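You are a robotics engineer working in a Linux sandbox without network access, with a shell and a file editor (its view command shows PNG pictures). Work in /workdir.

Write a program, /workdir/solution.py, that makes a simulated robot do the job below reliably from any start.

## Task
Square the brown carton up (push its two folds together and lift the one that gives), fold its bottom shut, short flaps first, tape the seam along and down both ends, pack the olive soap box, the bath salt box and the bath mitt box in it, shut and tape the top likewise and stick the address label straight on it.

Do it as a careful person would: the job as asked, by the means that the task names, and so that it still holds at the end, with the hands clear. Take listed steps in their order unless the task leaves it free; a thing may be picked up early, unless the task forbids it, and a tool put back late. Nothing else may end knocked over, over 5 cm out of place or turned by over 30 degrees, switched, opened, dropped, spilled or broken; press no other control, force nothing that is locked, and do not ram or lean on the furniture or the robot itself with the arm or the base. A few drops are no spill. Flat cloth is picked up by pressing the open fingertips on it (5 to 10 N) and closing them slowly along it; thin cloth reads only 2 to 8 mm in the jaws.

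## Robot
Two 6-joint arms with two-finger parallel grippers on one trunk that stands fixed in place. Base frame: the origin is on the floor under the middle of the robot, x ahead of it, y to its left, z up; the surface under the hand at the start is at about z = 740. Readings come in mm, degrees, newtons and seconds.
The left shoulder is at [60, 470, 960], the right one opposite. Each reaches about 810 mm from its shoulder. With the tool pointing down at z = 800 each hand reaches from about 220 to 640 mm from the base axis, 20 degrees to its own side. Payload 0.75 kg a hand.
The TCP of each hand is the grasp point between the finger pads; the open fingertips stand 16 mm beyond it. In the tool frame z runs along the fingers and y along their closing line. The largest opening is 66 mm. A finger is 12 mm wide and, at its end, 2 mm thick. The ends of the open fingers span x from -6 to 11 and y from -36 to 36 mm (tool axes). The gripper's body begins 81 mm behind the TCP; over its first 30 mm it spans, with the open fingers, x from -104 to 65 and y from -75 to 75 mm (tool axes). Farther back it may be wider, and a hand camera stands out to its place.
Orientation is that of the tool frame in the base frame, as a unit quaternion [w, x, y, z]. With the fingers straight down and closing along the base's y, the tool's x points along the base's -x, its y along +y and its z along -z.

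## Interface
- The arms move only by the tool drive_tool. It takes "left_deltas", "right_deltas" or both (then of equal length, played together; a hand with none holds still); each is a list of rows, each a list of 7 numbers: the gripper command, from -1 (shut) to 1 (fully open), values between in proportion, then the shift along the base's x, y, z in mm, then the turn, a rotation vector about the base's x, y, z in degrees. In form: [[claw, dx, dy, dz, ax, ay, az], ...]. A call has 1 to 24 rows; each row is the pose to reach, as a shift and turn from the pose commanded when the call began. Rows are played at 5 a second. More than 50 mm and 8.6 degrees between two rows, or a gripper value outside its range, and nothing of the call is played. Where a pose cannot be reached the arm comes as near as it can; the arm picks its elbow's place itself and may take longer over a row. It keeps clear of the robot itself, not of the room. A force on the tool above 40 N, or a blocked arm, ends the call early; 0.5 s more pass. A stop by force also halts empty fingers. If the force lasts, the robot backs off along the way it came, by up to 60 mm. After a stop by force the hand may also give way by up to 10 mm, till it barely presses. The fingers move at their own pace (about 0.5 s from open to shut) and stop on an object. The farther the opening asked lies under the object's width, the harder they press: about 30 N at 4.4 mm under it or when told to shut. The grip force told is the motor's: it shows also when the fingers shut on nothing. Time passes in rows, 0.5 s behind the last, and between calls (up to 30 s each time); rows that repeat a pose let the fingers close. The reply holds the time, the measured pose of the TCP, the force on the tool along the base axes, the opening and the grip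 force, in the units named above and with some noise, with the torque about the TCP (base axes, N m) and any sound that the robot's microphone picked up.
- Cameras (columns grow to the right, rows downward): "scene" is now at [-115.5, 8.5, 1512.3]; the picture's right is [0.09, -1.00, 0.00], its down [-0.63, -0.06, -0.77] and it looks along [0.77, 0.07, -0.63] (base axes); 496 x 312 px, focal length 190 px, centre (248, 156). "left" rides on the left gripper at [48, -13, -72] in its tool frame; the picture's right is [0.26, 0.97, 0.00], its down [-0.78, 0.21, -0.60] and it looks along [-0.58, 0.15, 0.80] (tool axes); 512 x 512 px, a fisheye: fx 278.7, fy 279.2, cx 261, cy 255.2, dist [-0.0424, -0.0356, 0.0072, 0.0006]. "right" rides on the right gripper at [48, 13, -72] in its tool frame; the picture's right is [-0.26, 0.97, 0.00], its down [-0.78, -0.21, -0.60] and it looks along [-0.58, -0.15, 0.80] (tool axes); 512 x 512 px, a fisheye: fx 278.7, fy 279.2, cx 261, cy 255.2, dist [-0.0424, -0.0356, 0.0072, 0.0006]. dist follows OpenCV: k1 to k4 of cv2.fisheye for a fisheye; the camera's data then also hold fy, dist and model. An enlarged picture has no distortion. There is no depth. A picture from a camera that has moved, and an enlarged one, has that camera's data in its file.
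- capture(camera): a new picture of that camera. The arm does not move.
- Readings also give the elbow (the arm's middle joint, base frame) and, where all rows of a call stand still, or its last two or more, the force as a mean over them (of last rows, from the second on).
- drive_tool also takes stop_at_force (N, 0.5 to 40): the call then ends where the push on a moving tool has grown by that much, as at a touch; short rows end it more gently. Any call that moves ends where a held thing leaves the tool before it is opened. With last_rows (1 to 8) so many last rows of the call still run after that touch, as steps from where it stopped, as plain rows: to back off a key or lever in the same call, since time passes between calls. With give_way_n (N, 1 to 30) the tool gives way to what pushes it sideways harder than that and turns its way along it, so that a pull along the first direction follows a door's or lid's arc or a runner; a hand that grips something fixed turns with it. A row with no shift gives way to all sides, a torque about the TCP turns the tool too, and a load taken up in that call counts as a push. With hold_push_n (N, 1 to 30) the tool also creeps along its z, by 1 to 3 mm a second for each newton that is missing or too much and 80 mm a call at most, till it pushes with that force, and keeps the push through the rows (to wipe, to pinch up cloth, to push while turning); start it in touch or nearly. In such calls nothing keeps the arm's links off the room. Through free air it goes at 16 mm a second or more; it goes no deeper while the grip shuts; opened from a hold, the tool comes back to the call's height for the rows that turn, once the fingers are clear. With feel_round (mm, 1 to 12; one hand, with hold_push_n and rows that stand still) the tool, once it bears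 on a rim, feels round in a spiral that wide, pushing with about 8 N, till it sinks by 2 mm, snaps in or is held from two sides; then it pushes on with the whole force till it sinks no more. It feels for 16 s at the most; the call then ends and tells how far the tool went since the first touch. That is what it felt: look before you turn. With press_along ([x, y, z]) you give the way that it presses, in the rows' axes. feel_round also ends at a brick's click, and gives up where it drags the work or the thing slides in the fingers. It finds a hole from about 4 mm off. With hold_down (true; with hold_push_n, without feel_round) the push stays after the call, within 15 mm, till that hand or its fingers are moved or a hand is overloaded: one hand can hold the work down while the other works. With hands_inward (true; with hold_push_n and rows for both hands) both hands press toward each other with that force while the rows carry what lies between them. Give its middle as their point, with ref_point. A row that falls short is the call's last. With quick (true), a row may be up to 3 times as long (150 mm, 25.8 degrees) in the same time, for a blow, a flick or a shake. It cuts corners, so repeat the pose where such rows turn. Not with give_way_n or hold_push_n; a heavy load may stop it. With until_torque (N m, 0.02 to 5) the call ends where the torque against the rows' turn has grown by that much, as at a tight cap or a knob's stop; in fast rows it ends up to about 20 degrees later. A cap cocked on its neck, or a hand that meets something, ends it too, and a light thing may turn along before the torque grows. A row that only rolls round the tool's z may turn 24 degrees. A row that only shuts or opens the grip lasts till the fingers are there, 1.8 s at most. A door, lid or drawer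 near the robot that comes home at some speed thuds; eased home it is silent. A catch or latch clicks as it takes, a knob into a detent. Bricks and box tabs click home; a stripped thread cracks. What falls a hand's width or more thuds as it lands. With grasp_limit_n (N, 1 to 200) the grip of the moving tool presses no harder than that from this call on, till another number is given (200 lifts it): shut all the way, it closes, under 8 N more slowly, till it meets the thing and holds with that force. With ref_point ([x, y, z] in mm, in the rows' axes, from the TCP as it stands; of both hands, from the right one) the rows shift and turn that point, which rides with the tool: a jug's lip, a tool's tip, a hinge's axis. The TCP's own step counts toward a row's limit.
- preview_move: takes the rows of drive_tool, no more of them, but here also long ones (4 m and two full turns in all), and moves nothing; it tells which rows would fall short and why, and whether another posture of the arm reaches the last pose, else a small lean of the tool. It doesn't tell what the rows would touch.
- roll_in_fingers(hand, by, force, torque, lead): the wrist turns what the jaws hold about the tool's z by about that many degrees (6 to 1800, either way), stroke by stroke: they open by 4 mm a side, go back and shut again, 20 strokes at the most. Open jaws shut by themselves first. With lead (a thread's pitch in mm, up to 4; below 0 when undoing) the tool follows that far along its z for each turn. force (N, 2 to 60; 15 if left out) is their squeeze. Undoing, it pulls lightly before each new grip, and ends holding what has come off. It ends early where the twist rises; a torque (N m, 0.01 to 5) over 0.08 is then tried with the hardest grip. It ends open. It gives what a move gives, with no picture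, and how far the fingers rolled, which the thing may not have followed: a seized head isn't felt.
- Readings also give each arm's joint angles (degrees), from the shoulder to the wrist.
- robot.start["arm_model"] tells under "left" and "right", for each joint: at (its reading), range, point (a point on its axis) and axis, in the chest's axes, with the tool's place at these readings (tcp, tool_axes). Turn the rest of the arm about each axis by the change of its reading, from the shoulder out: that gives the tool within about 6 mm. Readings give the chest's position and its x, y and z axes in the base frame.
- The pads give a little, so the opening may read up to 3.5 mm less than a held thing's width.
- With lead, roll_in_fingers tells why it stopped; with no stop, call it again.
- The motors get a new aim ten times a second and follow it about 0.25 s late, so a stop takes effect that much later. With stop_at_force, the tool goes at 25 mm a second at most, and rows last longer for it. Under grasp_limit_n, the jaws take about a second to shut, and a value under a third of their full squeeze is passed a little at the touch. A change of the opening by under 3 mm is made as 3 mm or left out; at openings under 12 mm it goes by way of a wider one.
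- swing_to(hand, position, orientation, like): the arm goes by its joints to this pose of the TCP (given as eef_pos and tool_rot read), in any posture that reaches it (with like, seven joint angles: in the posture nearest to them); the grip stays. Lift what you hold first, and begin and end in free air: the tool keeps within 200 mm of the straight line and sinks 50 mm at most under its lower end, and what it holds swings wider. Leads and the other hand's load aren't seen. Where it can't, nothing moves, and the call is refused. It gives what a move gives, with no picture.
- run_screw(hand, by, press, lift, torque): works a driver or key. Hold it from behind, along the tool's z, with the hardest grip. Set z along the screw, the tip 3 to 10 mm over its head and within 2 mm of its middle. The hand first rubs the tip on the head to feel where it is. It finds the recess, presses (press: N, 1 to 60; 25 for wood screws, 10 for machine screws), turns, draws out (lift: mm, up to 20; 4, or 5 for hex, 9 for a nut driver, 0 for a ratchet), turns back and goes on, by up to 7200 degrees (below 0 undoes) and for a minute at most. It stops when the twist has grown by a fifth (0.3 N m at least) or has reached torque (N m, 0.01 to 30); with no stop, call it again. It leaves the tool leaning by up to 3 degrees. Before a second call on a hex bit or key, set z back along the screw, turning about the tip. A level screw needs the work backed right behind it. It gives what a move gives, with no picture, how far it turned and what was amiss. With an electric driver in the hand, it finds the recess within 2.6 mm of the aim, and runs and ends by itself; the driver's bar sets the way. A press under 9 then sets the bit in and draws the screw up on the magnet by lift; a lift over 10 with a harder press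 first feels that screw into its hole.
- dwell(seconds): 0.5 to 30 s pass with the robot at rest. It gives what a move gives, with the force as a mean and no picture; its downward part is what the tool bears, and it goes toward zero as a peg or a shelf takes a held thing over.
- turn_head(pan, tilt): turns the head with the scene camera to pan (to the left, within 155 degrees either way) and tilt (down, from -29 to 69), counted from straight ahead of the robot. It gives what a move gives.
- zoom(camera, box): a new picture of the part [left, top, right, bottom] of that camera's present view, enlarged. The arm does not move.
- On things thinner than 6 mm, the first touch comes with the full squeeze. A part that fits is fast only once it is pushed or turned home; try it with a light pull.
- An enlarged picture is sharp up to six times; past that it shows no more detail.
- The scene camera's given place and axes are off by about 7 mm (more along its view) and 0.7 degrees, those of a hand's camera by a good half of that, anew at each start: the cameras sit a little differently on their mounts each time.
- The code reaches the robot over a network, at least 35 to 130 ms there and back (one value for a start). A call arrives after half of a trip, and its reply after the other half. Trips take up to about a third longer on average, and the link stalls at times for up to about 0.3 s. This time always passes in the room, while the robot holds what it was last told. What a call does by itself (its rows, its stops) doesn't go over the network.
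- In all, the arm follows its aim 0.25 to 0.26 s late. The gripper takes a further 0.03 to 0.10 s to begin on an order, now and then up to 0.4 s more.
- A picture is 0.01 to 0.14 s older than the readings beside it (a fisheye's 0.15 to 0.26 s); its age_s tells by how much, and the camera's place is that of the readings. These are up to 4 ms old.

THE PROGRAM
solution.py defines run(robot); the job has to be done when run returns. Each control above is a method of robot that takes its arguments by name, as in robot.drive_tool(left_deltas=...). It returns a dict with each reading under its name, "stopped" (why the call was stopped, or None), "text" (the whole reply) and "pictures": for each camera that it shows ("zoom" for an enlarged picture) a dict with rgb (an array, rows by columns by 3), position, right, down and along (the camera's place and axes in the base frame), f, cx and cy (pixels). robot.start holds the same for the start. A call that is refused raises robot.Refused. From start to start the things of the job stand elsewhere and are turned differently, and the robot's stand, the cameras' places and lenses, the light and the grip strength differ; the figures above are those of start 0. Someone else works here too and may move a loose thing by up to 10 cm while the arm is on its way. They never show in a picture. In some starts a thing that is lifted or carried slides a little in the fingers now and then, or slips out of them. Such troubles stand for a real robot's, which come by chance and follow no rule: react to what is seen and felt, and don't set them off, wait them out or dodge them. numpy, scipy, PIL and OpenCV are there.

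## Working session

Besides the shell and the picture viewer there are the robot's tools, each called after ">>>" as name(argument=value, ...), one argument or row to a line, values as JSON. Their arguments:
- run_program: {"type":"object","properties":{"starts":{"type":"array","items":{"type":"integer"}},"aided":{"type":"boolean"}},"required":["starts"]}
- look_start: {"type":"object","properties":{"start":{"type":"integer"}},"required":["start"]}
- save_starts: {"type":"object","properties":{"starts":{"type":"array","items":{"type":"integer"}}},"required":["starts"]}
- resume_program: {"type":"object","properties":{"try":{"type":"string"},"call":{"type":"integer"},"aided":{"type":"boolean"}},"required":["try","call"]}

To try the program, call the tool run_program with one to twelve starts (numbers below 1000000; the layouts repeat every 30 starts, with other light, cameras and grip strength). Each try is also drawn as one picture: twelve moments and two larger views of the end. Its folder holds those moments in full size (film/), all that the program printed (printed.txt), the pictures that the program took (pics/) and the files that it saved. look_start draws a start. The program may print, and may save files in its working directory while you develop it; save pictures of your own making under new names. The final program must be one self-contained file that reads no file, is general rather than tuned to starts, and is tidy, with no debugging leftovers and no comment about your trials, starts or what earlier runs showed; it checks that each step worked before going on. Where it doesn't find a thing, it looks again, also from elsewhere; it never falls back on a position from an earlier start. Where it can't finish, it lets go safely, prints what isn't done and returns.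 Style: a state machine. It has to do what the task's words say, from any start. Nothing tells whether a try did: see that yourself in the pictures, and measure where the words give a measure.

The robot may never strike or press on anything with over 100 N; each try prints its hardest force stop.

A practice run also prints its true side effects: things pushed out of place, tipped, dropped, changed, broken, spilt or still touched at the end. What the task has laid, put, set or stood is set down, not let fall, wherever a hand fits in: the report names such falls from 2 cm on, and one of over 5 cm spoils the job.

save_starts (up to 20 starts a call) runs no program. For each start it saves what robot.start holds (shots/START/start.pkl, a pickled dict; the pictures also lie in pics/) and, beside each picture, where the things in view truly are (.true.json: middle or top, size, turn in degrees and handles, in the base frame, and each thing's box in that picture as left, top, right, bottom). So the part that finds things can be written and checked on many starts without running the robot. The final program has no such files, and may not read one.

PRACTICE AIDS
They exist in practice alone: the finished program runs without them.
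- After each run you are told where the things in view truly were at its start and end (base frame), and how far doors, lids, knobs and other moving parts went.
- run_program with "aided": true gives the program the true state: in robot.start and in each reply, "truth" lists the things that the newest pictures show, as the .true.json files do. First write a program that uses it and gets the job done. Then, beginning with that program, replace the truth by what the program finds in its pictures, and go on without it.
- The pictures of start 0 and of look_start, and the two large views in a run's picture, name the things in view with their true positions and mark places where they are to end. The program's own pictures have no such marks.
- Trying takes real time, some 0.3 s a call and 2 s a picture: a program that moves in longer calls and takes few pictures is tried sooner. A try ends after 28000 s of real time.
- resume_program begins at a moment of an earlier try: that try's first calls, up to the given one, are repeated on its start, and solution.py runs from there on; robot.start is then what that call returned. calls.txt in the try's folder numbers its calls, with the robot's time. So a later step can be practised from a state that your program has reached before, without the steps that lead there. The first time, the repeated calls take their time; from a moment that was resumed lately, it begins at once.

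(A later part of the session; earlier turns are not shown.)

```bash
cd /workdir && cat src/c_eye.py
```

```text
# ---------------------------------------------------------------- pictures

PICTURE_SIZE = vec(496, 312)
FINGER_SHAPE = np.array([(x, y, TIP - back) for back in (0, 70) for x in (-5 - 0.3 * back, 5 + 0.17 * back) for y in (0.8, 1.8 + 0.39 * back)])


def ramp(values, low, high):
    return np.clip((values - low) / (high - low), 0, 1)


@dataclass
class Camera:
    """Its axes are rows: the picture's right, its down and the view."""
    position: np.ndarray
    axes: np.ndarray
    focal: float
    centre: np.ndarray

    @classmethod
    def of(cls, data):
        return cls(np.array(data["position"], float), np.array([data["right"], data["down"], data["along"]], float),
                   data["f"], vec(data["cx"], data["cy"]) - 0.5)

    def corrected(self, error):
        return replace(self, position=self.position + error[3:] @ self.axes, axes=turn_by(error[:3]) @ self.axes)

    def project(self, points):
        local = (points - self.position) @ self.axes.T
        return self.centre + self.focal * local[..., :2] / local[..., 2:]

    def on_level(self, pixel, z):
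        ray = np.append((pixel - self.centre) / self.focal, 1) @ self.axes
        return self.position + ray * (z - self.position[2]) / ray[2]

    def scale(self, point):
        """Pixels to the millimetre there."""
        return self.focal / ((point - self.position) @ self.axes[2])


class Picture:
    """A picture of the head camera. Its colours are judged against the table's, which takes out the light."""

    def __init__(self, camera, rgb, table_colour):
        self.camera = camera
        self.tone = np.log((rgb + 4.0) / (table_colour + 4)).astype(np.float32)
        red, blue = self.tone[..., 0] - self.tone[..., 1], self.tone[..., 2] - self.tone[..., 1]
        self.light = self.tone.max(axis=2)
        self.warmth = red - blue
        grey = 1 - ramp(np.maximum(np.abs(red - 0.03), np.abs(blue - 0.03)), 0.12, 0.2)
        self.colours = {
            "card": ramp(red, 0.08, 0.18) * ramp(-blue, 0.09, 0.19) * ramp(red, 1.1, 0.9),
            "red": ramp(red, 0.6, 0.8) * ramp(blue, -0.36, -0.24),
            "amber": ramp(red, 0.25, 0.4) * ramp(-blue, 0.33, 0.45),
            "green": ramp(-red, 0.15, 0.3) * ramp(-blue, 0.12, 0.27),
            "pink": ramp(red, 0.18, 0.3) * ramp(blue, -0.08, 0.04) * ramp(red, 0.95, 0.8),
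            "blue": ramp(blue - red, 0.3, 0.5) * ramp(blue, 0.15, 0.3),
            "white": grey * ramp(self.tone.min(axis=2), 0.08, 0.22),
            "table": grey * ramp(red, 0.07, 0.04) * ramp(self.light, -0.8, -0.6) * ramp(self.light, 0.35, 0.25)}
        self.colours["dark"] = (1 - self.colours["card"]) * ramp(self.light, -0.4, -0.55)

    def evidence(self, colour, *unsure):
        """From 1 where the colour shows to -1 where another one does; 0 on those that may hide it."""
        own = self.colours[colour]
        hidden = np.clip(sum((self.colours[name] for name in unsure), np.zeros_like(own)), 0, 1)
        return own - (1 - own) * (1 - hidden)

    def values(self, image, points):
        """What an image of this picture's size holds where points show; 0 outside it."""
        pixels = self.camera.project(points).astype(np.float32)
        found = cv2.remap(image, pixels.reshape(-1, pixels.shape[-2], 2), None, cv2.INTER_LINEAR)
        return found.reshape(points.shape[:-1] + image.shape[2:])

    def silhouette(self, shapes):
        """Mask of the convex shapes, each given by its corners."""
        mask = np.zeros(self.light.shape, np.uint8)
        for shape in shapes:
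            pixels = np.round(16 * self.camera.project(shape)).astype(np.int32)
            cv2.fillConvexPoly(mask, cv2.convexHull(pixels), 1, shift=4)
        return mask

    def total(self, image, shapes):
        mask = self.silhouette(shapes)
        return cv2.mean(image, mask)[0] * cv2.countNonZero(mask)

    def share(self, image, shapes):
        return cv2.mean(image, self.silhouette(shapes))[0]

    def blob(self, colour, region, z):
        """Middle of the largest patch of a colour that lies in a region, if it is at the height z; or None."""
        mask = (self.colours[colour] > 0.5) * self.silhouette([region])
        count, _, stats, middles = cv2.connectedComponentsWithStats(cv2.morphologyEx(mask, cv2.MORPH_CLOSE, np.ones((3, 3))))
        areas = stats[1:, cv2.CC_STAT_AREA] / self.camera.scale(region.mean(axis=0)) ** 2
        return self.camera.on_level(middles[1 + areas.argmax()], z) if count > 1 and areas.max() > 500 else None

    @cached_property
    def slopes(self):
        """Gradients of light and of warmth, but for those round the robot's hands."""
        clear = cv2.erode(1 - self.colours["dark"], np.ones((5, 5)))
        return np.dstack([clear * cv2.Sobel(cv2.GaussianBlur(image, (0, 0), 1.2), -1, dx, 1 - dx, scale=1 / 8)
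                          for image in (self.light, self.warmth) for dx in (1, 0)]), clear

    def edge_support(self, faces):
        """How well the picture bears out those edges of the flat faces that the faces themselves do not hide."""
        eye = self.camera.position
        starts, ends = faces.reshape(-1, 3), np.roll(faces, -1, axis=1).reshape(-1, 3)
        points = starts[:, None] + np.linspace(0.06, 0.94, 9)[:, None] * (ends - starts)[:, None]
        sides = faces[:, 1] - faces[:, 0], faces[:, 3] - faces[:, 0]
        frames = np.linalg.inv(np.stack([*sides, eye - faces[:, 0]], axis=2))
        local = np.einsum("fij,epj->epfi", frames, points - eye)
        reach = -1 / np.minimum(local[..., 2], -1e-9)
        hidden = ((reach < 0.992) & (np.abs(local[..., :2] * reach[..., None] - 0.5) < 0.5).all(axis=3)).any(axis=2)
        runs = self.camera.project(ends) - self.camera.project(starts)
        slopes, clear = (self.values(image, points) for image in self.slopes)
        lengths = np.linalg.norm(runs, axis=1, keepdims=True)
        across = np.abs(slopes[..., ::2] * runs[:, None, 1:] - slopes[..., 1::2] * runs[:, None, :1]).sum(axis=2)
        return np.sum(~hidden * (lengths * across / (across + 0.04 * lengths + 1e-9) - 0.3 * lengths * clear)) / 9

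    def fingertips(self, pos, rot, width, reach):
        """Where the ends of the open fingers show, within reach of where this pose puts them, and how plainly."""
        half = 36
        darkness = cv2.copyMakeBorder(2 * ramp(np.exp(self.light), 0.8, 0.4) - 1, *[200] * 4, cv2.BORDER_CONSTANT, value=0)
        scores, tips = [], []
        for side in (-1, 1):
            pixels = self.camera.project(pos + ((FINGER_SHAPE + width / 2 * EY) * (1, side, 1)) @ rot.T)
            tips.append(pixels[:4].mean(axis=0))
            fine = np.zeros((8 * (2 * half + 1),) * 2, np.uint8)
            cv2.fillConvexPoly(fine, cv2.convexHull(np.round(8 * (pixels - tips[-1] + half + 0.5) - 0.5).astype(np.int32)), 255)
            finger = cv2.resize(fine, None, fx=1 / 8, fy=1 / 8, interpolation=cv2.INTER_AREA).astype(np.float32)
            weight = cv2.getGaussianKernel(2 * half + 1, norm(pixels[4:].mean(axis=0) - tips[-1]) / 4, cv2.CV_32F)
            template = (finger - cv2.GaussianBlur(finger, (0, 0), 2)) * weight * weight.T
            window = cv2.getRectSubPix(darkness, (2 * (half + reach) + 1,) * 2, tuple(tips[-1] + 200))
            scores.append(cv2.matchTemplate(window, template / np.abs(template).sum(), cv2.TM_CCORR))
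        spread = np.ones((19, 19), np.uint8)
        both = cv2.dilate(scores[0], spread) + cv2.dilate(scores[1], spread)
        near = cv2.dilate(np.uint8(both == both.max()), spread)
        peaks = [cv2.minMaxLoc(cv2.resize(score * near, None, fx=4, fy=4, interpolation=cv2.INTER_CUBIC)) for score in scores]
        return (np.array([tip + (np.array(peak[3]) - 1.5) / 4 - reach for tip, peak in zip(tips, peaks)]),
                np.array([peak[1] for peak in peaks]))


def climb(score, start, steps, levels):
    """Pattern search for the highest score, with steps that are halved levels times."""
    best = np.array(start, float)
    top = score(best)
    for level in range(levels):
        for _ in range(20):
            origin = best
            for move in [*np.diag(np.asarray(steps) / 2 ** level), None]:
                for trial in (best + move, best - move) if move is not None else (2 * best - origin,):
                    value = score(trial)
                    if value > top:
                        best, top = trial, value
                        break
            if best is origin:
                break
    return top, best


def fit_carton(picture, prior, flaps=(), wide=False):
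    """The carton near prior, with its shear and the given flaps' angles, and the share of it that may be card."""
    evidence = picture.evidence("card", "dark", "green", "pink", "blue", "red")
    lying = abs(prior.axes[2, 2]) > 0.5

    def carton(x):
        sheared = replace(prior, shear=prior.shear + x[3] * (prior.shear > 10)).with_flaps({f: x[4 + i] for i, f in enumerate(flaps)})
        return sheared.moved(prior.middle + vec(x[0], x[1], 0), x[2])

    def slabs(x):
        faces, normals = carton(x).panels()
        return np.hstack([faces, faces + CARD * normals[:, None]]), normals

    def outline_score(x):
        return picture.total(evidence, slabs(x)[0]) - (0.2 if lying else 2) * x[3] ** 2

    def full_score(x):
        corners, normals = slabs(x)
        outside = np.sum(normals * (picture.camera.position - corners[:, 0]), axis=1) > 0
        return outline_score(x) + 4 * picture.edge_support(np.where(outside[:, None, None], corners[:, 4:], corners[:, :4]))

    rest = [prior.flaps[flap] for flap in flaps]
    starts = [(0, 0, angle, 0) for angle in ((0, -30, 30, -60, 60) if wide else (0,))]
    _, x = max((climb(lambda x: outline_score([*x, *rest]), start, (24, 24, 10, 12), 3) for start in starts), key=lambda fit: fit[0])
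    x = np.append(x, rest)
    for rounds in range(2):
        _, x[:4] = climb(lambda pose: full_score([*pose, *x[4:]]), x[:4], (3, 3, 2, 2), 3)
        for i in range(4, len(x)):
            x[i] = max(np.arange(-60, 96, 3), key=lambda angle: full_score(np.where(np.arange(len(x)) == i, angle, x)))
        if not flaps:
            break
    return carton(x), 1 - picture.share(np.maximum(-evidence, 0), slabs(x)[0])


def fit_box(picture, kind, spot, foot=TABLE + BOARD[2]):
    colours = picture.colours
    evidence = colours[kind.colour] + 0.3 * (1 - sum(colours[other.colour] for other in BOXES)) - 1.3 * (colours["table"] + colours["card"])

    def box(x):
        return Box(kind, vec(x[0], x[1], foot + kind.size[2]), x[2])

    def score(x):
        return picture.total(evidence, [box(x).corners]) + 4 * picture.edge_support(box(x).corners[BOX_FACES])

    _, x = max((climb(lambda x: picture.total(evidence, [box(x).corners]), (*spot[:2], yaw), (12, 12, 16), 3) for yaw in range(0, 180, 45)),
               key=lambda fit: fit[0])
    _, x = climb(score, x, (2, 2, 3), 3)
    return box(x), picture.share(colours[kind.colour], [box(x).corners])


def gun_score(picture):
    """How well a gun at an origin and with axes covers the red of its handle and hub, and the amber of its tape."""
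    red, amber = picture.evidence("red", "dark"), picture.evidence("amber", "dark")
    roll = np.maximum(red, amber)

    def score(origin, axes):
        handle, hub, tape = (origin + shape @ axes.T for shape in (HANDLE_SHAPE, HUB_SHAPE, ROLL_SHAPE))
        return picture.total(red, [handle, hub]) + picture.total(roll, [tape])

    return score


def fit_gun(picture, spot):
    score = gun_score(picture)

    def gun(x):
        axes = turn(EZ, x[2])
        return Gun(vec(x[0], x[1], GUN_LYING_Z) - axes @ ROLL, axes)

    _, x = max((climb(lambda x: score(gun(x).origin, gun(x).axes), (*spot[:2], yaw), (12, 12, 8), 6) for yaw in (0, -25, 25, -50, 50)),
               key=lambda fit: fit[0])
    found = gun(x)
    return found, picture.share(picture.evidence("red"), [found.origin + shape @ found.axes.T for shape in (HANDLE_SHAPE, HUB_SHAPE)])


def fit_label(picture, spot):
    evidence = cv2.morphologyEx(picture.evidence("white"), cv2.MORPH_CLOSE, np.ones((7, 7)))

    def label(x):
        return Label(vec(x[0], x[1], spot[2]), heading(x[2]))

    def score(x):
        return picture.total(evidence, [label(x).corners]) + 4 * picture.edge_support(label(x).corners[None])

    _, x = max((climb(lambda x: picture.total(evidence, [label(x).corners]), (*spot[:2], yaw), (8, 8, 12), 3) for yaw in (0, -45, 45, 90)),
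               key=lambda fit: fit[0])
    _, x = climb(score, (*x[:2], wrap(x[2], 180)), (1, 1, 1.5), 3)
    return label(x), picture.share(evidence, [label(x).corners])


# ---------------------------------------------------------------- the eye

HEAD_TILT, HEAD_PANS = 50.0, (0.0, 18.0, -18.0)
CAMERA_SPREAD, OFFSET_SPREAD = vec(0.45, 0.45, 0.45, 4, 4, 7), vec(1.4, 0.3, 0.3, 3, 1.3, 2.7)
WORK_MIDDLE = vec(430, 0, TABLE)


def region(x_range, y_range, z):
    return np.array([(x, y, z) for x in x_range for y in y_range], float)


def grid(xs, ys):
    return np.stack(np.broadcast_arrays(xs[None], ys[:, None], TABLE), axis=2)


class Eye:
    """Finds things with the head camera, and calibrates that camera and the arms against each other."""

    def __init__(self, rig):
        self.rig, self.robot = rig, rig.robot
        self.camera = self.table_colour = self.pan = None
        self.error = np.zeros(6)
        self.sightings, self.touches = [], []

    def face(self, pan):
        if pan == self.pan:
            return
        self.robot.turn_head(pan=pan, tilt=HEAD_TILT)
        data = self.robot.capture(camera="scene")["pictures"]["scene"]
        self.pan, self.camera = pan, Camera.of(data)
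        if self.table_colour is None:
            tones = Picture(self.camera, data["rgb"], vec(120, 128, 120))
            samples = tones.values(data["rgb"], grid(np.arange(330, 600, 10), np.arange(-600, 600, 10))).reshape(-1, 3) + 1.0
            greyish = np.abs(np.log(samples[:, ::2] / samples[:, 1:2]) + 0.06).max(axis=1) < 0.15
            self.table_colour = np.median(samples[greyish], axis=0)

    def zoom(self, point, half_width):
        camera = self.camera.corrected(self.error)
        half = min(half_width * camera.scale(point) / PICTURE_SIZE[0], 0.5) * PICTURE_SIZE
        middle = np.clip(camera.project(point), half, PICTURE_SIZE - half)
        data = self.robot.zoom(camera="scene", box=[round(v) for v in (*(middle - half), *(middle + half))])["pictures"]["zoom"]
        return Camera.of(data), data["rgb"]

    def picture(self, camera, rgb):
        return Picture(camera.corrected(self.error), rgb, self.table_colour)

    def look(self, point, half_width):
        return self.picture(*self.zoom(point, half_width))

    def overview(self):
        return self.look(WORK_MIDDLE, 760)

    def search(self, name, attempt):
        """The first thing that attempt finds, while the head looks from one side and the other."""
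        for pan in HEAD_PANS:
            self.face(pan)
            found = attempt()
            if found is not None:
                return found
        raise Trouble(f"the {name} is not to be seen")

    # ------------------------------------------------------------ calibration

    def sight_hand(self, arm):
        self.sightings.append((arm, arm.reading, arm.width, *self.zoom(arm.pos, 180)))

    def note_touch(self, arm, z):
        self.touches.append((arm, arm.reading, z))

    def calibrate(self):
        """Fit the camera's error and the joints' offsets to the sighted fingertips and the touches of the table."""
        arms = self.rig.arms

        def pose(x, arm, reading):
            return arm.true_state(reading, x[6:].reshape(2, 6)[arms.index(arm)])[:2]

        def residuals(x):
            misses = []
            for (arm, reading, width, camera, _), (pixels, plainness) in zip(self.sightings, seen):
                pos, rot = pose(x, arm, reading)
                ends = pos + np.array([(0, side * (width / 2 + 1.3), TIP) for side in (-1, 1)]) @ rot.T
                misses.append((camera.corrected(x[:6]).project(ends) - pixels) / camera.scale(pos) * (plainness > 0.3)[:, None])
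            heights = [pos[2] + TIP * rot[2, 2] - z for arm, reading, z in self.touches for pos, rot in [pose(x, arm, reading)]]
            return np.concatenate([np.ravel(misses) / 0.8, np.array(heights) / 0.8, x / np.r_[CAMERA_SPREAD, OFFSET_SPREAD, OFFSET_SPREAD]])

        x = np.concatenate([self.error, *(arm.offset for arm in arms)])
        for reach, loss in ((52, "soft_l1"), (12, "soft_l1"), (8, "cauchy"))[2 * bool(x.any()):]:
            seen = [self.picture(camera, rgb).fingertips(*pose(x, arm, reading), width, reach)
                    for arm, reading, width, camera, rgb in self.sightings]
            fit = least_squares(residuals, x, loss=loss)
            x, self.error = fit.x, fit.x[:6]
        for arm, offset in zip(arms, x[6:].reshape(2, 6)):
            arm.set_offset(offset)
        misses = np.linalg.norm(fit.fun[:4 * len(seen)].reshape(-1, 2, 2), axis=2)
        good = (0 < misses) & (misses < 3)
        return [good[[sighting[0] is arm for sighting in self.sightings]].sum() for arm in arms]

    # ------------------------------------------------------------ things

    def flat_carton(self):
        def attempt():
            picture = self.overview()
            fits = [fit_carton(picture, Carton(vec(440, y, TABLE + CARD), turn(EZ, yaw))) for y in (20, 160) for yaw in (-70, -95, -120)]
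            rough = max(fits, key=lambda fit: fit[1])[0]
            carton, share = fit_carton(self.look(rough.middle, 300), rough)
            return carton if share > 0.92 else None

        return self.search("carton", attempt)

    def carton(self, prior, *flaps):
        """The carton near prior; of its flaps, those given are measured too."""
        def attempt():
            carton, share = fit_carton(self.look(prior.middle, 300), prior, flaps)
            if share < 0.93 or norm(carton.middle - prior.middle) > 40:
                rough, _ = fit_carton(self.look(prior.middle, 480), prior, wide=True)
                carton, share = fit_carton(self.look(rough.middle, 300), rough, flaps)
            return carton if share > 0.85 else None

        return self.search("carton", attempt)

    def find(self, name, colour, place, half_width, fit, least_share):
        """A thing that shows as a patch of colour in a region: where that lies, then the thing's shape fitted to it."""
        def attempt():
            spot = self.overview().blob(colour, place, place[0, 2])
            if spot is not None:
                thing, share = fit(self.look(spot, half_width), spot)
                return thing if share > least_share else None

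        return self.search(name, attempt)

    def gun(self):
        return self.find("tape gun", "red", region((230, 720), (-560, 20), GUN_LYING_Z), 270, fit_gun, 0.5)

    def box(self, kind):
        return self.find(kind.name, kind.colour, region((200, 780), (40, 700), TABLE + 45), 190,
                         lambda picture, spot: fit_box(picture, kind, spot), 0.3)

    def label(self):
        return self.find("label", "white", region((250, 600), (-700, -250), FEEDER_Z), 180, fit_label, 0.8)

    def lane(self):
        """The table's front edge, the foot of the leaflet that stands behind the work, and what lies on either side."""
        picture = self.overview()
        xs, ys = np.arange(204, 800, 2), np.arange(-450, 450, 6)
        table = picture.values(picture.colours["table"] * (picture.light > -0.35), grid(xs, ys)) > 0.5
        front = np.percentile(xs[cv2.erode(np.uint8(table), np.ones((1, 5)), anchor=(0, 0)).argmax(axis=1)], 30)
        white = np.uint8(picture.values(picture.colours["white"], grid(xs, ys)) > 0.5) * (np.abs(ys - 70) < 200)[:, None]
        board = cv2.morphologyEx(white, cv2.MORPH_OPEN, np.ones((5, 5))).any(axis=0) & (xs > 500)
        return Lane(front, xs[board][0] if board.any() else xs[-1], self.gun(), [self.box(kind) for kind in BOXES])
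```

```bash
cd /workdir && sed -n 1,380p src/c_job.py
```

```text
# ---------------------------------------------------------------- the job

PARKED = {LEFT: vec(250, 650, 1100), RIGHT: vec(250, -650, 1100)}
# Fingertips, azimuth, tilt and roll of the right hand and the way that its wrist is bent; the left one mirrors them.
SHOWN_POSES = (((390, -260, 940), (70, 30, -10), 1), ((330, -120, 870), (110, 35, 100), 1), ((340, 30, 870), (130, 35, 100), 1),
               ((410, -20, 940), (80, 55, 100), 1), ((340, 20, 870), (130, 45, 180), 1), ((420, -210, 870), (120, 35, -170), 1),
               ((360, -240, 940), (80, 45, -100), 1), ((390, -170, 880), (50, 60, 10), 1), ((420, -250, 940), (60, 60, 180), -1),
               ((420, -150, 870), (120, 20, 160), -1))
SPRING_BACK, OVER_SQUARE = 54.0, 138.0
CREASE_TORQUE = 240.0
SEAM, TAPE_END = LENGTH + 2 * CARD, 55.0
SQUEEZE, SQUEEZE_OFFSET = 6.5, 29.0
GRIP_DEPTH, BOX_SQUEEZE = 13.0, 12.0
PICK_TILTS = [(3, 0), (12, 0), (20, 0), (10, 8), (20, 8), (30, 0), (30, 8), (10, 16), (20, 16), (30, 16), (40, 8), (20, 24), (35, 24)]
LABEL_PITCHES, LABEL_ASIDES = (33, 42, 25, 50, 58), (18, 10, 25, 5, 0, 32)
CARRY_TILTS = [(3, 0), (8, 5), (12, 10), (16, 15), (20, 20), (26, 25)]


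def choose(arm, routes, beside=None, easy=EASY_BEND):
    """The first route that the arm follows with ease, or else the one that stretches it least."""
    best, most = None, LEAST_BEND
    for route in routes:
        bend = arm.least_bend(route, beside=beside)
        if bend >= easy:
            return route
        if bend > most:
            best, most = route, bend
    if best is None:
        raise Trouble(f"the work is out of the {arm.side} arm's reach")
    return best


def crease_force(bend, radius):
    return CREASE_TORQUE / radius * float(np.clip(bend / SPRING_BACK, 0, 1))


def between(start, end, share, height=0.0):
    """Turn and new middle of a carton on its way from start to end."""
    return (turn_by(share * turn_between(start.axes, end.axes)),
            start.middle + share * (end.middle - start.middle) + height * EZ)


class Job:
    """The state machine: each state is a method that does one step and names the next."""

    def __init__(self, robot):
        self.rig = Rig(robot)
        self.left, self.right = self.rig.arms
        self.eye = Eye(self.rig)
        self.carton = self.lane = self.gun = None
        self.end = BOTTOM
        self.packed = []
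        self.state = "calibrate"

    def step(self):
        self.state = getattr(self, self.state)()

    # ------------------------------------------------------------ moves that several states use

    def park(self, *arms):
        for arm in arms:
            self.rig.swing(arm, Aim(PARKED[arm.side], tool(0, 0), load=NO_LOAD))

    def hover(self, arm, aim, height=110.0):
        """Swing in above aim, as high as the arm reaches."""
        above, = choose(arm, ([replace(aim, pos=aim.pos + EZ * height * share)]
                                       for share in (1, 0.8, 0.6, 0.4, 0)))
        self.rig.swing(arm, above)

    def arrive(self, arm, aim, height=110.0):
        self.hover(arm, aim, height)
        self.rig.go(arm, aim)

    def withdraw(self, arm, back, up):
        """Draw the hand back along its fingers and up, less far up where the arm would be stretched."""
        rig = self.rig
        away = arm.aim.pos - back * arm.aim.rot[:, 2]
        homeward = unit((arm.shoulder - away) * (1, 1, 0))
        rig.go(arm, *choose(arm, ([Aim(arm.aim.pos - 25 * arm.aim.rot[:, 2] + 8 * EZ, load=NO_LOAD), Aim(away + up * EZ + inward * homeward)]
                                  for inward in (0, 15, 30, 45))), step=14)

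    def touch_down(self, arm, point, rot, table=False):
        """Lower the shut fingertips onto a level face at point; returns the height that they read there."""
        self.rig.go(arm, tip_at(point + 8 * EZ, rot))
        for depth in (0, 2.5, 5, 7.5, 10, 12.5):
            self.rig.go(arm, tip_at(point - depth * EZ, rot), step=4, pause=1)
            if arm.tip[2] - (point[2] - depth) > 2.5:
                if table and abs(arm.tip[2] - TABLE) < 6:
                    self.eye.note_touch(arm, TABLE + 0.5)
                return arm.tip[2]
        raise Trouble("the fingers found no surface")

    # ------------------------------------------------------------ squaring up

    def calibrate(self):
        """Each hand shows its open fingers to the head camera in several postures."""
        self.park(self.left, self.right)
        self.eye.face(0)
        for arm in self.rig.arms:
            for point, (azimuth, tilt, roll), flex_sign in SHOWN_POSES:
                self.rig.swing(arm, tip_at(vec(*point) * (1, arm.sign, 1), tool(arm.sign * azimuth, tilt, arm.sign * roll)), flex_sign)
                self.eye.sight_hand(arm)
            self.park(arm)
        if min(self.eye.calibrate()) < 10:
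            raise Trouble("the fingers are not plain to see")
        return "survey"

    def survey(self):
        self.carton = self.eye.flat_carton()
        self.lane = self.eye.lane()
        return "slide_flat"

    def slide_flat(self):
        """Draw the flat carton to where both hands can work on it."""
        rig, carton, goal = self.rig, self.carton, self.lane.flat_place(self.carton)
        if goal is None:
            return "raise_flap"
        routes = {}
        for arm, along in ((self.left, -35), (self.right, 175)):
            spot = carton.point(along, 0, 8)
            path = [middle + spin @ (spot - carton.middle)
                    for spin, middle in (between(carton, goal, share) for share in np.linspace(0, 1, 6))]
            toward = bearing(path[3] - arm.shoulder)
            routes[arm] = choose(arm, ([tip_at(p, tool(toward, tilt, 90), grip=SHUT) for p in path]
                                        for tilt in (12, 22, 32, 40, 46)))
        for arm, route in routes.items():
            self.arrive(arm, replace(route[0], pos=route[0].pos + 12 * EZ))
            drop = self.touch_down(arm, route[0].pos + TIP * route[0].rot[:, 2], route[0].rot) - TABLE - 11.5
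            pull = 3 * unit(route[-1].pos - route[0].pos)
            routes[arm] = [replace(aim, pos=aim.pos + drop * EZ, load=wrench(min(i, 1) * pull - 7 * EZ))
                           for i, aim in enumerate(route)]
        rig.move(routes, step=8, pause=2)
        rig.relax(*rig.arms)
        rig.move({arm: Aim(arm.pos + 70 * EZ) for arm in rig.arms})
        self.park(*rig.arms)
        self.carton = self.eye.carton(goal)
        return "slide_flat"

    def raise_flap(self):
        """Hold the carton down and bend its upper bottom flap up, to bare the lower one."""
        rig, left, right, carton = self.rig, self.left, self.right, self.carton
        u, v, _ = carton.axes.T
        hold, = choose(right, ([tip_at(spot, tool(bearing(spot - right.shoulder) + 25, tilt), grip=SHUT)]
                                        for spot in (carton.point(along, 5, 20) for along in (80, 110, 140))
                                        for tilt in (35, 42, 48, 54)))
        self.arrive(right, hold)
        self.touch_down(right, hold.pos + TIP * hold.rot[:, 2] - 11.5 * EZ, hold.rot)
        rig.press(right, -20 * EZ)

        hinge = carton.point(60, -HEIGHT / 2, 0)
        beside = hinge - (FLAP + 14) * v - CARD * EZ
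        rot = choose(left, ([tip_at(beside, tool(bearing(v) + aside, tilt, 90))]
                                     for aside in (0, -15, -30, -42, -54) for tilt in (44, 38, 32)))[0].rot
        self.arrive(left, tip_at(beside + 18 * EZ, rot, grip=SHUT))
        hinge[2] = self.touch_down(left, beside + 1.4 * EZ, rot, table=True) - 1.4
        rig.go(left, tip_at(hinge - (FLAP + 12) * v + 8 * EZ, rot), step=4)
        rig.settle(left, tolerance=1.5)
        rig.go(left, tip_at(hinge - (FLAP - 6) * v + 8 * EZ, rot), tip_at(hinge - (FLAP - 6) * v + 8 * EZ, rot, 3 * v),
               tip_at(hinge - (FLAP - 6) * v + 3.6 * EZ, rot, 3 * v), step=3)
        hinge += v * ((left.tip - hinge) @ v + FLAP - 1)

        def arc(angle, radius, inward, onward):
            out, on = sin(angle) * EZ - cos(angle) * v, sin(angle) * v + cos(angle) * EZ
            return tip_at(hinge + 5.6 * EZ + radius * out, rot, onward * on - inward * out)

        rig.go(left, *(arc(a, FLAP - 5, 4, min(4, a / 4)) for a in (6, 15, 25, 35, 45, 60, 75, 90)), step=4)
        rig.go(left, *(arc(a, FLAP - 9, 0, 0) for a in (75, 60, 45, 30)), step=7)
        rig.go(left, arc(25, FLAP + 16, 0, 0))
        rig.relax(right)
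        rig.move({right: Aim(right.aim.pos + 90 * EZ), left: Aim(left.aim.pos + 60 * EZ)})
        self.carton = self.eye.carton(carton.with_flaps({BACK_BOTTOM: -41.0}), BACK_BOTTOM)
        return "open_carton"

    def shear(self, goal, hold=0):
        """Pin the front flap, push the right fold toward the left one and lift it, till the walls stand at goal."""
        rig, left, right, carton = self.rig, self.left, self.right, self.carton
        u, v, _ = carton.axes.T
        flat = carton.shear < 10
        spot = carton.point(62 if flat else 5, -HEIGHT / 2 - FLAP + 11, 1.4)
        before, *_ = choose(left, ([tip_at(spot - 24 * v + 22 * EZ, rot, grip=SHUT), tip_at(spot, rot)]
                                            for aside in (0, -12, -25, -38, -50, -60) for tilt in (46, 42, 38)
                                            for rot in [tool(bearing(v) + aside, tilt, 90)]))
        self.arrive(left, before)
        self.touch_down(left, spot, before.rot)
        rig.press(left, -18 * EZ)

        hinge = carton.point(LENGTH / 2, -34 if flat else -20, 0)

        def arc(angle, radius, inward=0.0, onward=0.0):
            out, on = cos(angle) * u + sin(angle) * EZ, cos(angle) * EZ - sin(angle) * u
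            toward = np.interp(angle, (10, 90), (bearing(-u), bearing(hinge - right.shoulder) + 15))
            rot = tool(toward, np.interp(angle, (2, 12, 60, 140), (7, 12, 35, 55)), 90)
            return tip_at(hinge + radius * out, rot, onward * on - inward * out, SHUT)

        def lift(angle):
            radius, inward, onward = (np.interp(angle, (30, 70), ends) for ends in ((WIDTH, WIDTH - 12), (6, 0), (2, 3)))
            return arc(angle - np.interp(angle, (0, 60), (0, 2)), radius, inward, onward)

        if flat:
            start = arc(0, WIDTH + 13)
            self.arrive(right, replace(start, pos=start.pos + 10 * EZ))
            hinge[2] = self.touch_down(right, hinge + (WIDTH + 13) * u - CARD * EZ, start.rot, table=True) + CARD
            rig.go(right, arc(0.4, WIDTH + 12), step=4)
            rig.settle(right)
            rig.go(right, arc(0.4, WIDTH), arc(0.4, WIDTH, 6), step=4)
            hinge += u * np.clip((right.tip - hinge) @ u - WIDTH - 2, -10, 10)
        else:
            self.arrive(right, arc(carton.shear - 8, WIDTH + 24 if carton.shear < 60 else WIDTH - 12))
            rig.go(right, lift(carton.shear - 6), step=8)
        rig.go(right, *(lift(a) for a in np.linspace(carton.shear, goal, 12)[1:]), step=7, pause=2)
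        if hold:
            rig.wait(hold)
        note(self, "pushed")
        rest = goal - SPRING_BACK
        rig.go(right, *(arc(a, WIDTH - 10) for a in np.linspace(goal, rest - 14, 6)[1:]), arc(rest - 14, WIDTH + 25), step=14)
        rig.relax(left)
        rig.go(left, tip_at(spot + 6 * EZ, before.rot), before)
        rig.move({right: Aim(right.aim.pos + 70 * EZ), left: Aim(left.aim.pos + 60 * EZ)})
        self.park(right, left)
        if flat:
            self.eye.calibrate()
        self.carton = self.eye.carton(replace(carton, shear=rest), BACK_BOTTOM)

    def open_carton(self):
        self.shear(98)
        return "make_room"

    def carry_by_flap(self, flap, goal, lift):
        """Take the carton by a long flap and set it down as goal."""
        rig, left, carton = self.rig, self.left, self.carton
        hinge, along, out, normal = carton.flap_frame(flap)
        u = unit(along) * np.sign(along @ (hinge - left.shoulder))
        hinge = hinge + u * ((carton.middle - hinge) @ u)

        def route(splay, aside):
            rot = tool_along(-out * cos(splay) + u * sin(splay), normal)
            point = hinge + 45 * out - aside * u

            def carried(share, height):
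                spin, middle = between(carton, goal, share, height)
                return Aim(middle + spin @ (point - carton.middle), spin @ rot, SHUT)

            return [Aim(point - 55 * rot[:, 2], rot, jaws(46), NO_LOAD), Aim(point),
                    *(carried(share, lift) for share in np.linspace(0, 1, 7)), carried(1, min(lift, 8)), carried(1, -2)]

        before, grasp, *carried = choose(left, (route(splay, aside) for aside in (0, 25, 50)
                                                         for splay in (15, 8, 25, 0, 35)))
        self.arrive(left, before, 70)
        rig.go(left, grasp, step=14)
        rig.grip(left, SHUT)
        if not 0.8 < left.width < 8:
            raise Trouble("the flap is not between the fingers")
        rig.go(left, *carried[:-2], step=18, swivel=5)
        note(self, "carried")
        rig.go(left, *carried[-2:], step=6)
        rig.grip(left, jaws(30))
        rig.shift(left, -55 * left.aim.rot[:, 2], step=14)

    def make_room(self):
        goal = replace(self.carton, origin=self.lane.squaring_place(), axes=turn(EZ, -90))
        if norm(goal.origin - self.carton.origin) > 15:
            self.carry_by_flap(BACK_BOTTOM, goal, 25)
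            self.rig.shift(self.left, 40 * EZ)
            self.park(self.left)
            self.carton = self.eye.carton(goal)
        return "square"

    def square(self):
        self.shear(OVER_SQUARE, hold=28)
        return "stand_up"

    def stand_up(self):
        goal = self.carton.standing(*self.lane.taping_place(), bottom_up=True)
        self.carry_by_flap(BACK_BOTTOM, goal, 45)
        self.park(self.left)
        self.carton = self.eye.carton(goal, BACK_BOTTOM)
        return "fold_short_flaps"

    # ------------------------------------------------------------ shutting

    def on_flap(self, flap, angle, radius, rot, push=1.0, shift=0.0):
        """Aim with the shut fingertips on a flap's outside, when it is folded by angle."""
        bent = self.carton.with_flaps({flap: angle})
        hinge, _, out, normal = bent.flap_frame(flap)
        force = push * crease_force(angle - self.carton.flaps[flap], radius)
        corner = 5 * abs(rot[:, 0] @ normal) + 2 * abs(rot[:, 1] @ normal)
        return tip_at(hinge + radius * out + (CARD + corner) * normal + shift, rot, -force * normal, SHUT)

    @property
    def seam(self):
        """Middle of the shut flaps' outside, the way that the tape runs, and the way across it to the far flap."""
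        u = self.carton.axes[:, 0]
        run = u * np.sign(u @ heading(WORK_HEADING))
        return self.carton.middle + (HEIGHT / 2 + CARD) * EZ, run, np.cross(run, EZ)

    @property
    def long_flaps(self):
        return (FRONT, self.end), (BACK, self.end)

    def flap_toward(self, direction):
        return max(((wall, self.end) for wall in range(4)), key=lambda flap: self.carton.wall_frame(flap[0])[2] @ direction)

    def short_fold(self, flap, goal, radii, leans, sideways, roll, shift=0.0):
        inward = -self.carton.wall_frame(flap[0])[2]
        return [self.on_flap(flap, angle, np.interp(angle, (40, 100), radii),
                             rolled(tool_leaning(inward, np.interp(angle, (30, 90), leans), sideways), roll), shift=shift)
                for angle in np.linspace(self.carton.flaps[flap] - 20, goal, 12)]

    def fold_short_flaps(self):
        """Both at once, so that the pushes cancel; then the open left hand takes both over."""
        rig, left, right = self.rig, self.left, self.right
        top, run, across = self.seam

        def holding(lean):
            rot = rolled(tool_leaning(-run, lean, -4), 180)
            low = top + 36 * across - 4 * run - 19 * EZ
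            return [tip_at(low + 22 * run + 70 * EZ, rot, grip=OPEN), tip_at(low + 22 * run + 4 * EZ, rot), tip_at(low, rot)]

        hold = choose(left, (holding(lean) for lean in (10, 13, 16, 19, 22, 26)))
        rights = choose(right, (self.short_fold(self.flap_toward(-run), 116, (46, 33), leans, sideways, 90, -aside * across)
                                for sideways, aside in ((0, 0), (-8, 0), (-16, 0), (-24, 10), (-32, 20), (-40, 25))
                                for leans in ((42, 45), (36, 45), (42, 50))), beside=(left, hold))
        lefts = choose(left, (self.short_fold(self.flap_toward(run), 116, (46, 46), (32, 22), sideways, 180)
                                       for sideways in (0, -8, -16)))
        self.hover(left, lefts[0], 70)
        self.hover(right, rights[0], 70)
        rig.move({left: lefts[0], right: rights[0]})
        rig.move({left: lefts[1:], right: rights[1:]}, step=7)
        rig.move({left: Aim(load=NO_LOAD), right: Aim(load=wrench(-8 * EZ))})
        note(self, "folded")
        rig.go(left, Aim(left.aim.pos + 55 * EZ + 10 * run), hold[0], step=14)
        rig.settle(left, tolerance=2)
        rig.go(left, *hold[1:], step=8)
        note(self, "over")
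        rig.relax(right)
        rig.shift(right, 20 * EZ - 70 * right.aim.rot[:, 2], step=14)
        note(self, "held")
        self.carton = self.carton.with_flaps({(wall, self.end): 90.0 for wall in (LEFT_WALL, RIGHT_WALL)})
        return "fold_near_flap"

    def fold_near_flap(self):
        """The right fingertips press on the flap's edge, which keeps the carton on its feet, and lead it round."""
        rig, left, right = self.rig, self.left, self.right
        _, run, across = self.seam
        flap = self.flap_toward(-across)
        rest = self.carton.flaps[flap]

        def pose(angle, sideways, clear=0.0):
            hinge, _, out, normal = self.carton.with_flaps({flap: angle}).flap_frame(flap)
            rot = rolled(tool_leaning(across, np.interp(angle, (0, 45, 80), (15, 25, 42)), sideways), -90)
            radius, squeeze = np.interp(angle, (45, 80), (FLAP + 1, 46)), np.interp(angle, (45, 70), (5, 0))
            point = hinge + (radius + clear) * out + np.interp(angle, (0, 45, 60), (1.7, 4, 7)) * normal - 55 * run
            force = -squeeze * out - crease_force(angle - rest, radius) * normal
            return tip_at(point, rot, force * (clear == 0), SHUT)

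        fold = choose(right, ([pose(rest, sideways, 16), pose(rest, sideways, 0.1),
                                        *(pose(angle, sideways) for angle in np.linspace(rest, 89, 10))]
                                       for sideways in (20, 28, 12, 36)), beside=(left, [left.aim]))
        self.arrive(right, fold[0], 60)
        rig.settle(right)
        rig.go(right, *fold[1:], step=5, pause=1)
        rig.press(right, -15 * EZ)
        self.withdraw(left, 80, 30)
        self.carton = self.eye.carton(self.carton.with_flaps({flap: 88.0}), *self.long_flaps)
        return "fold_far_flap"

    def fold_far_flap(self):
        """The right hand holds the carton by the shut flap while the left one pushes the last flap over."""
        rig, left, right = self.rig, self.left, self.right
        _, run, across = self.seam
        flap = self.flap_toward(across)
        rest = self.carton.flaps[flap]

        def pose(angle, sideways, shift):
            rot = rolled(tool_leaning(-across, np.interp(angle, (-50, 30), (78, 45)), sideways), -90)
            return self.on_flap(flap, angle, np.interp(angle, (0, 60), (60, 52)), rot, shift=shift * run)

        fold = choose(left, ([pose(angle, sideways, shift) for angle in (rest - 18, *np.linspace(rest, 89, 12))]
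```

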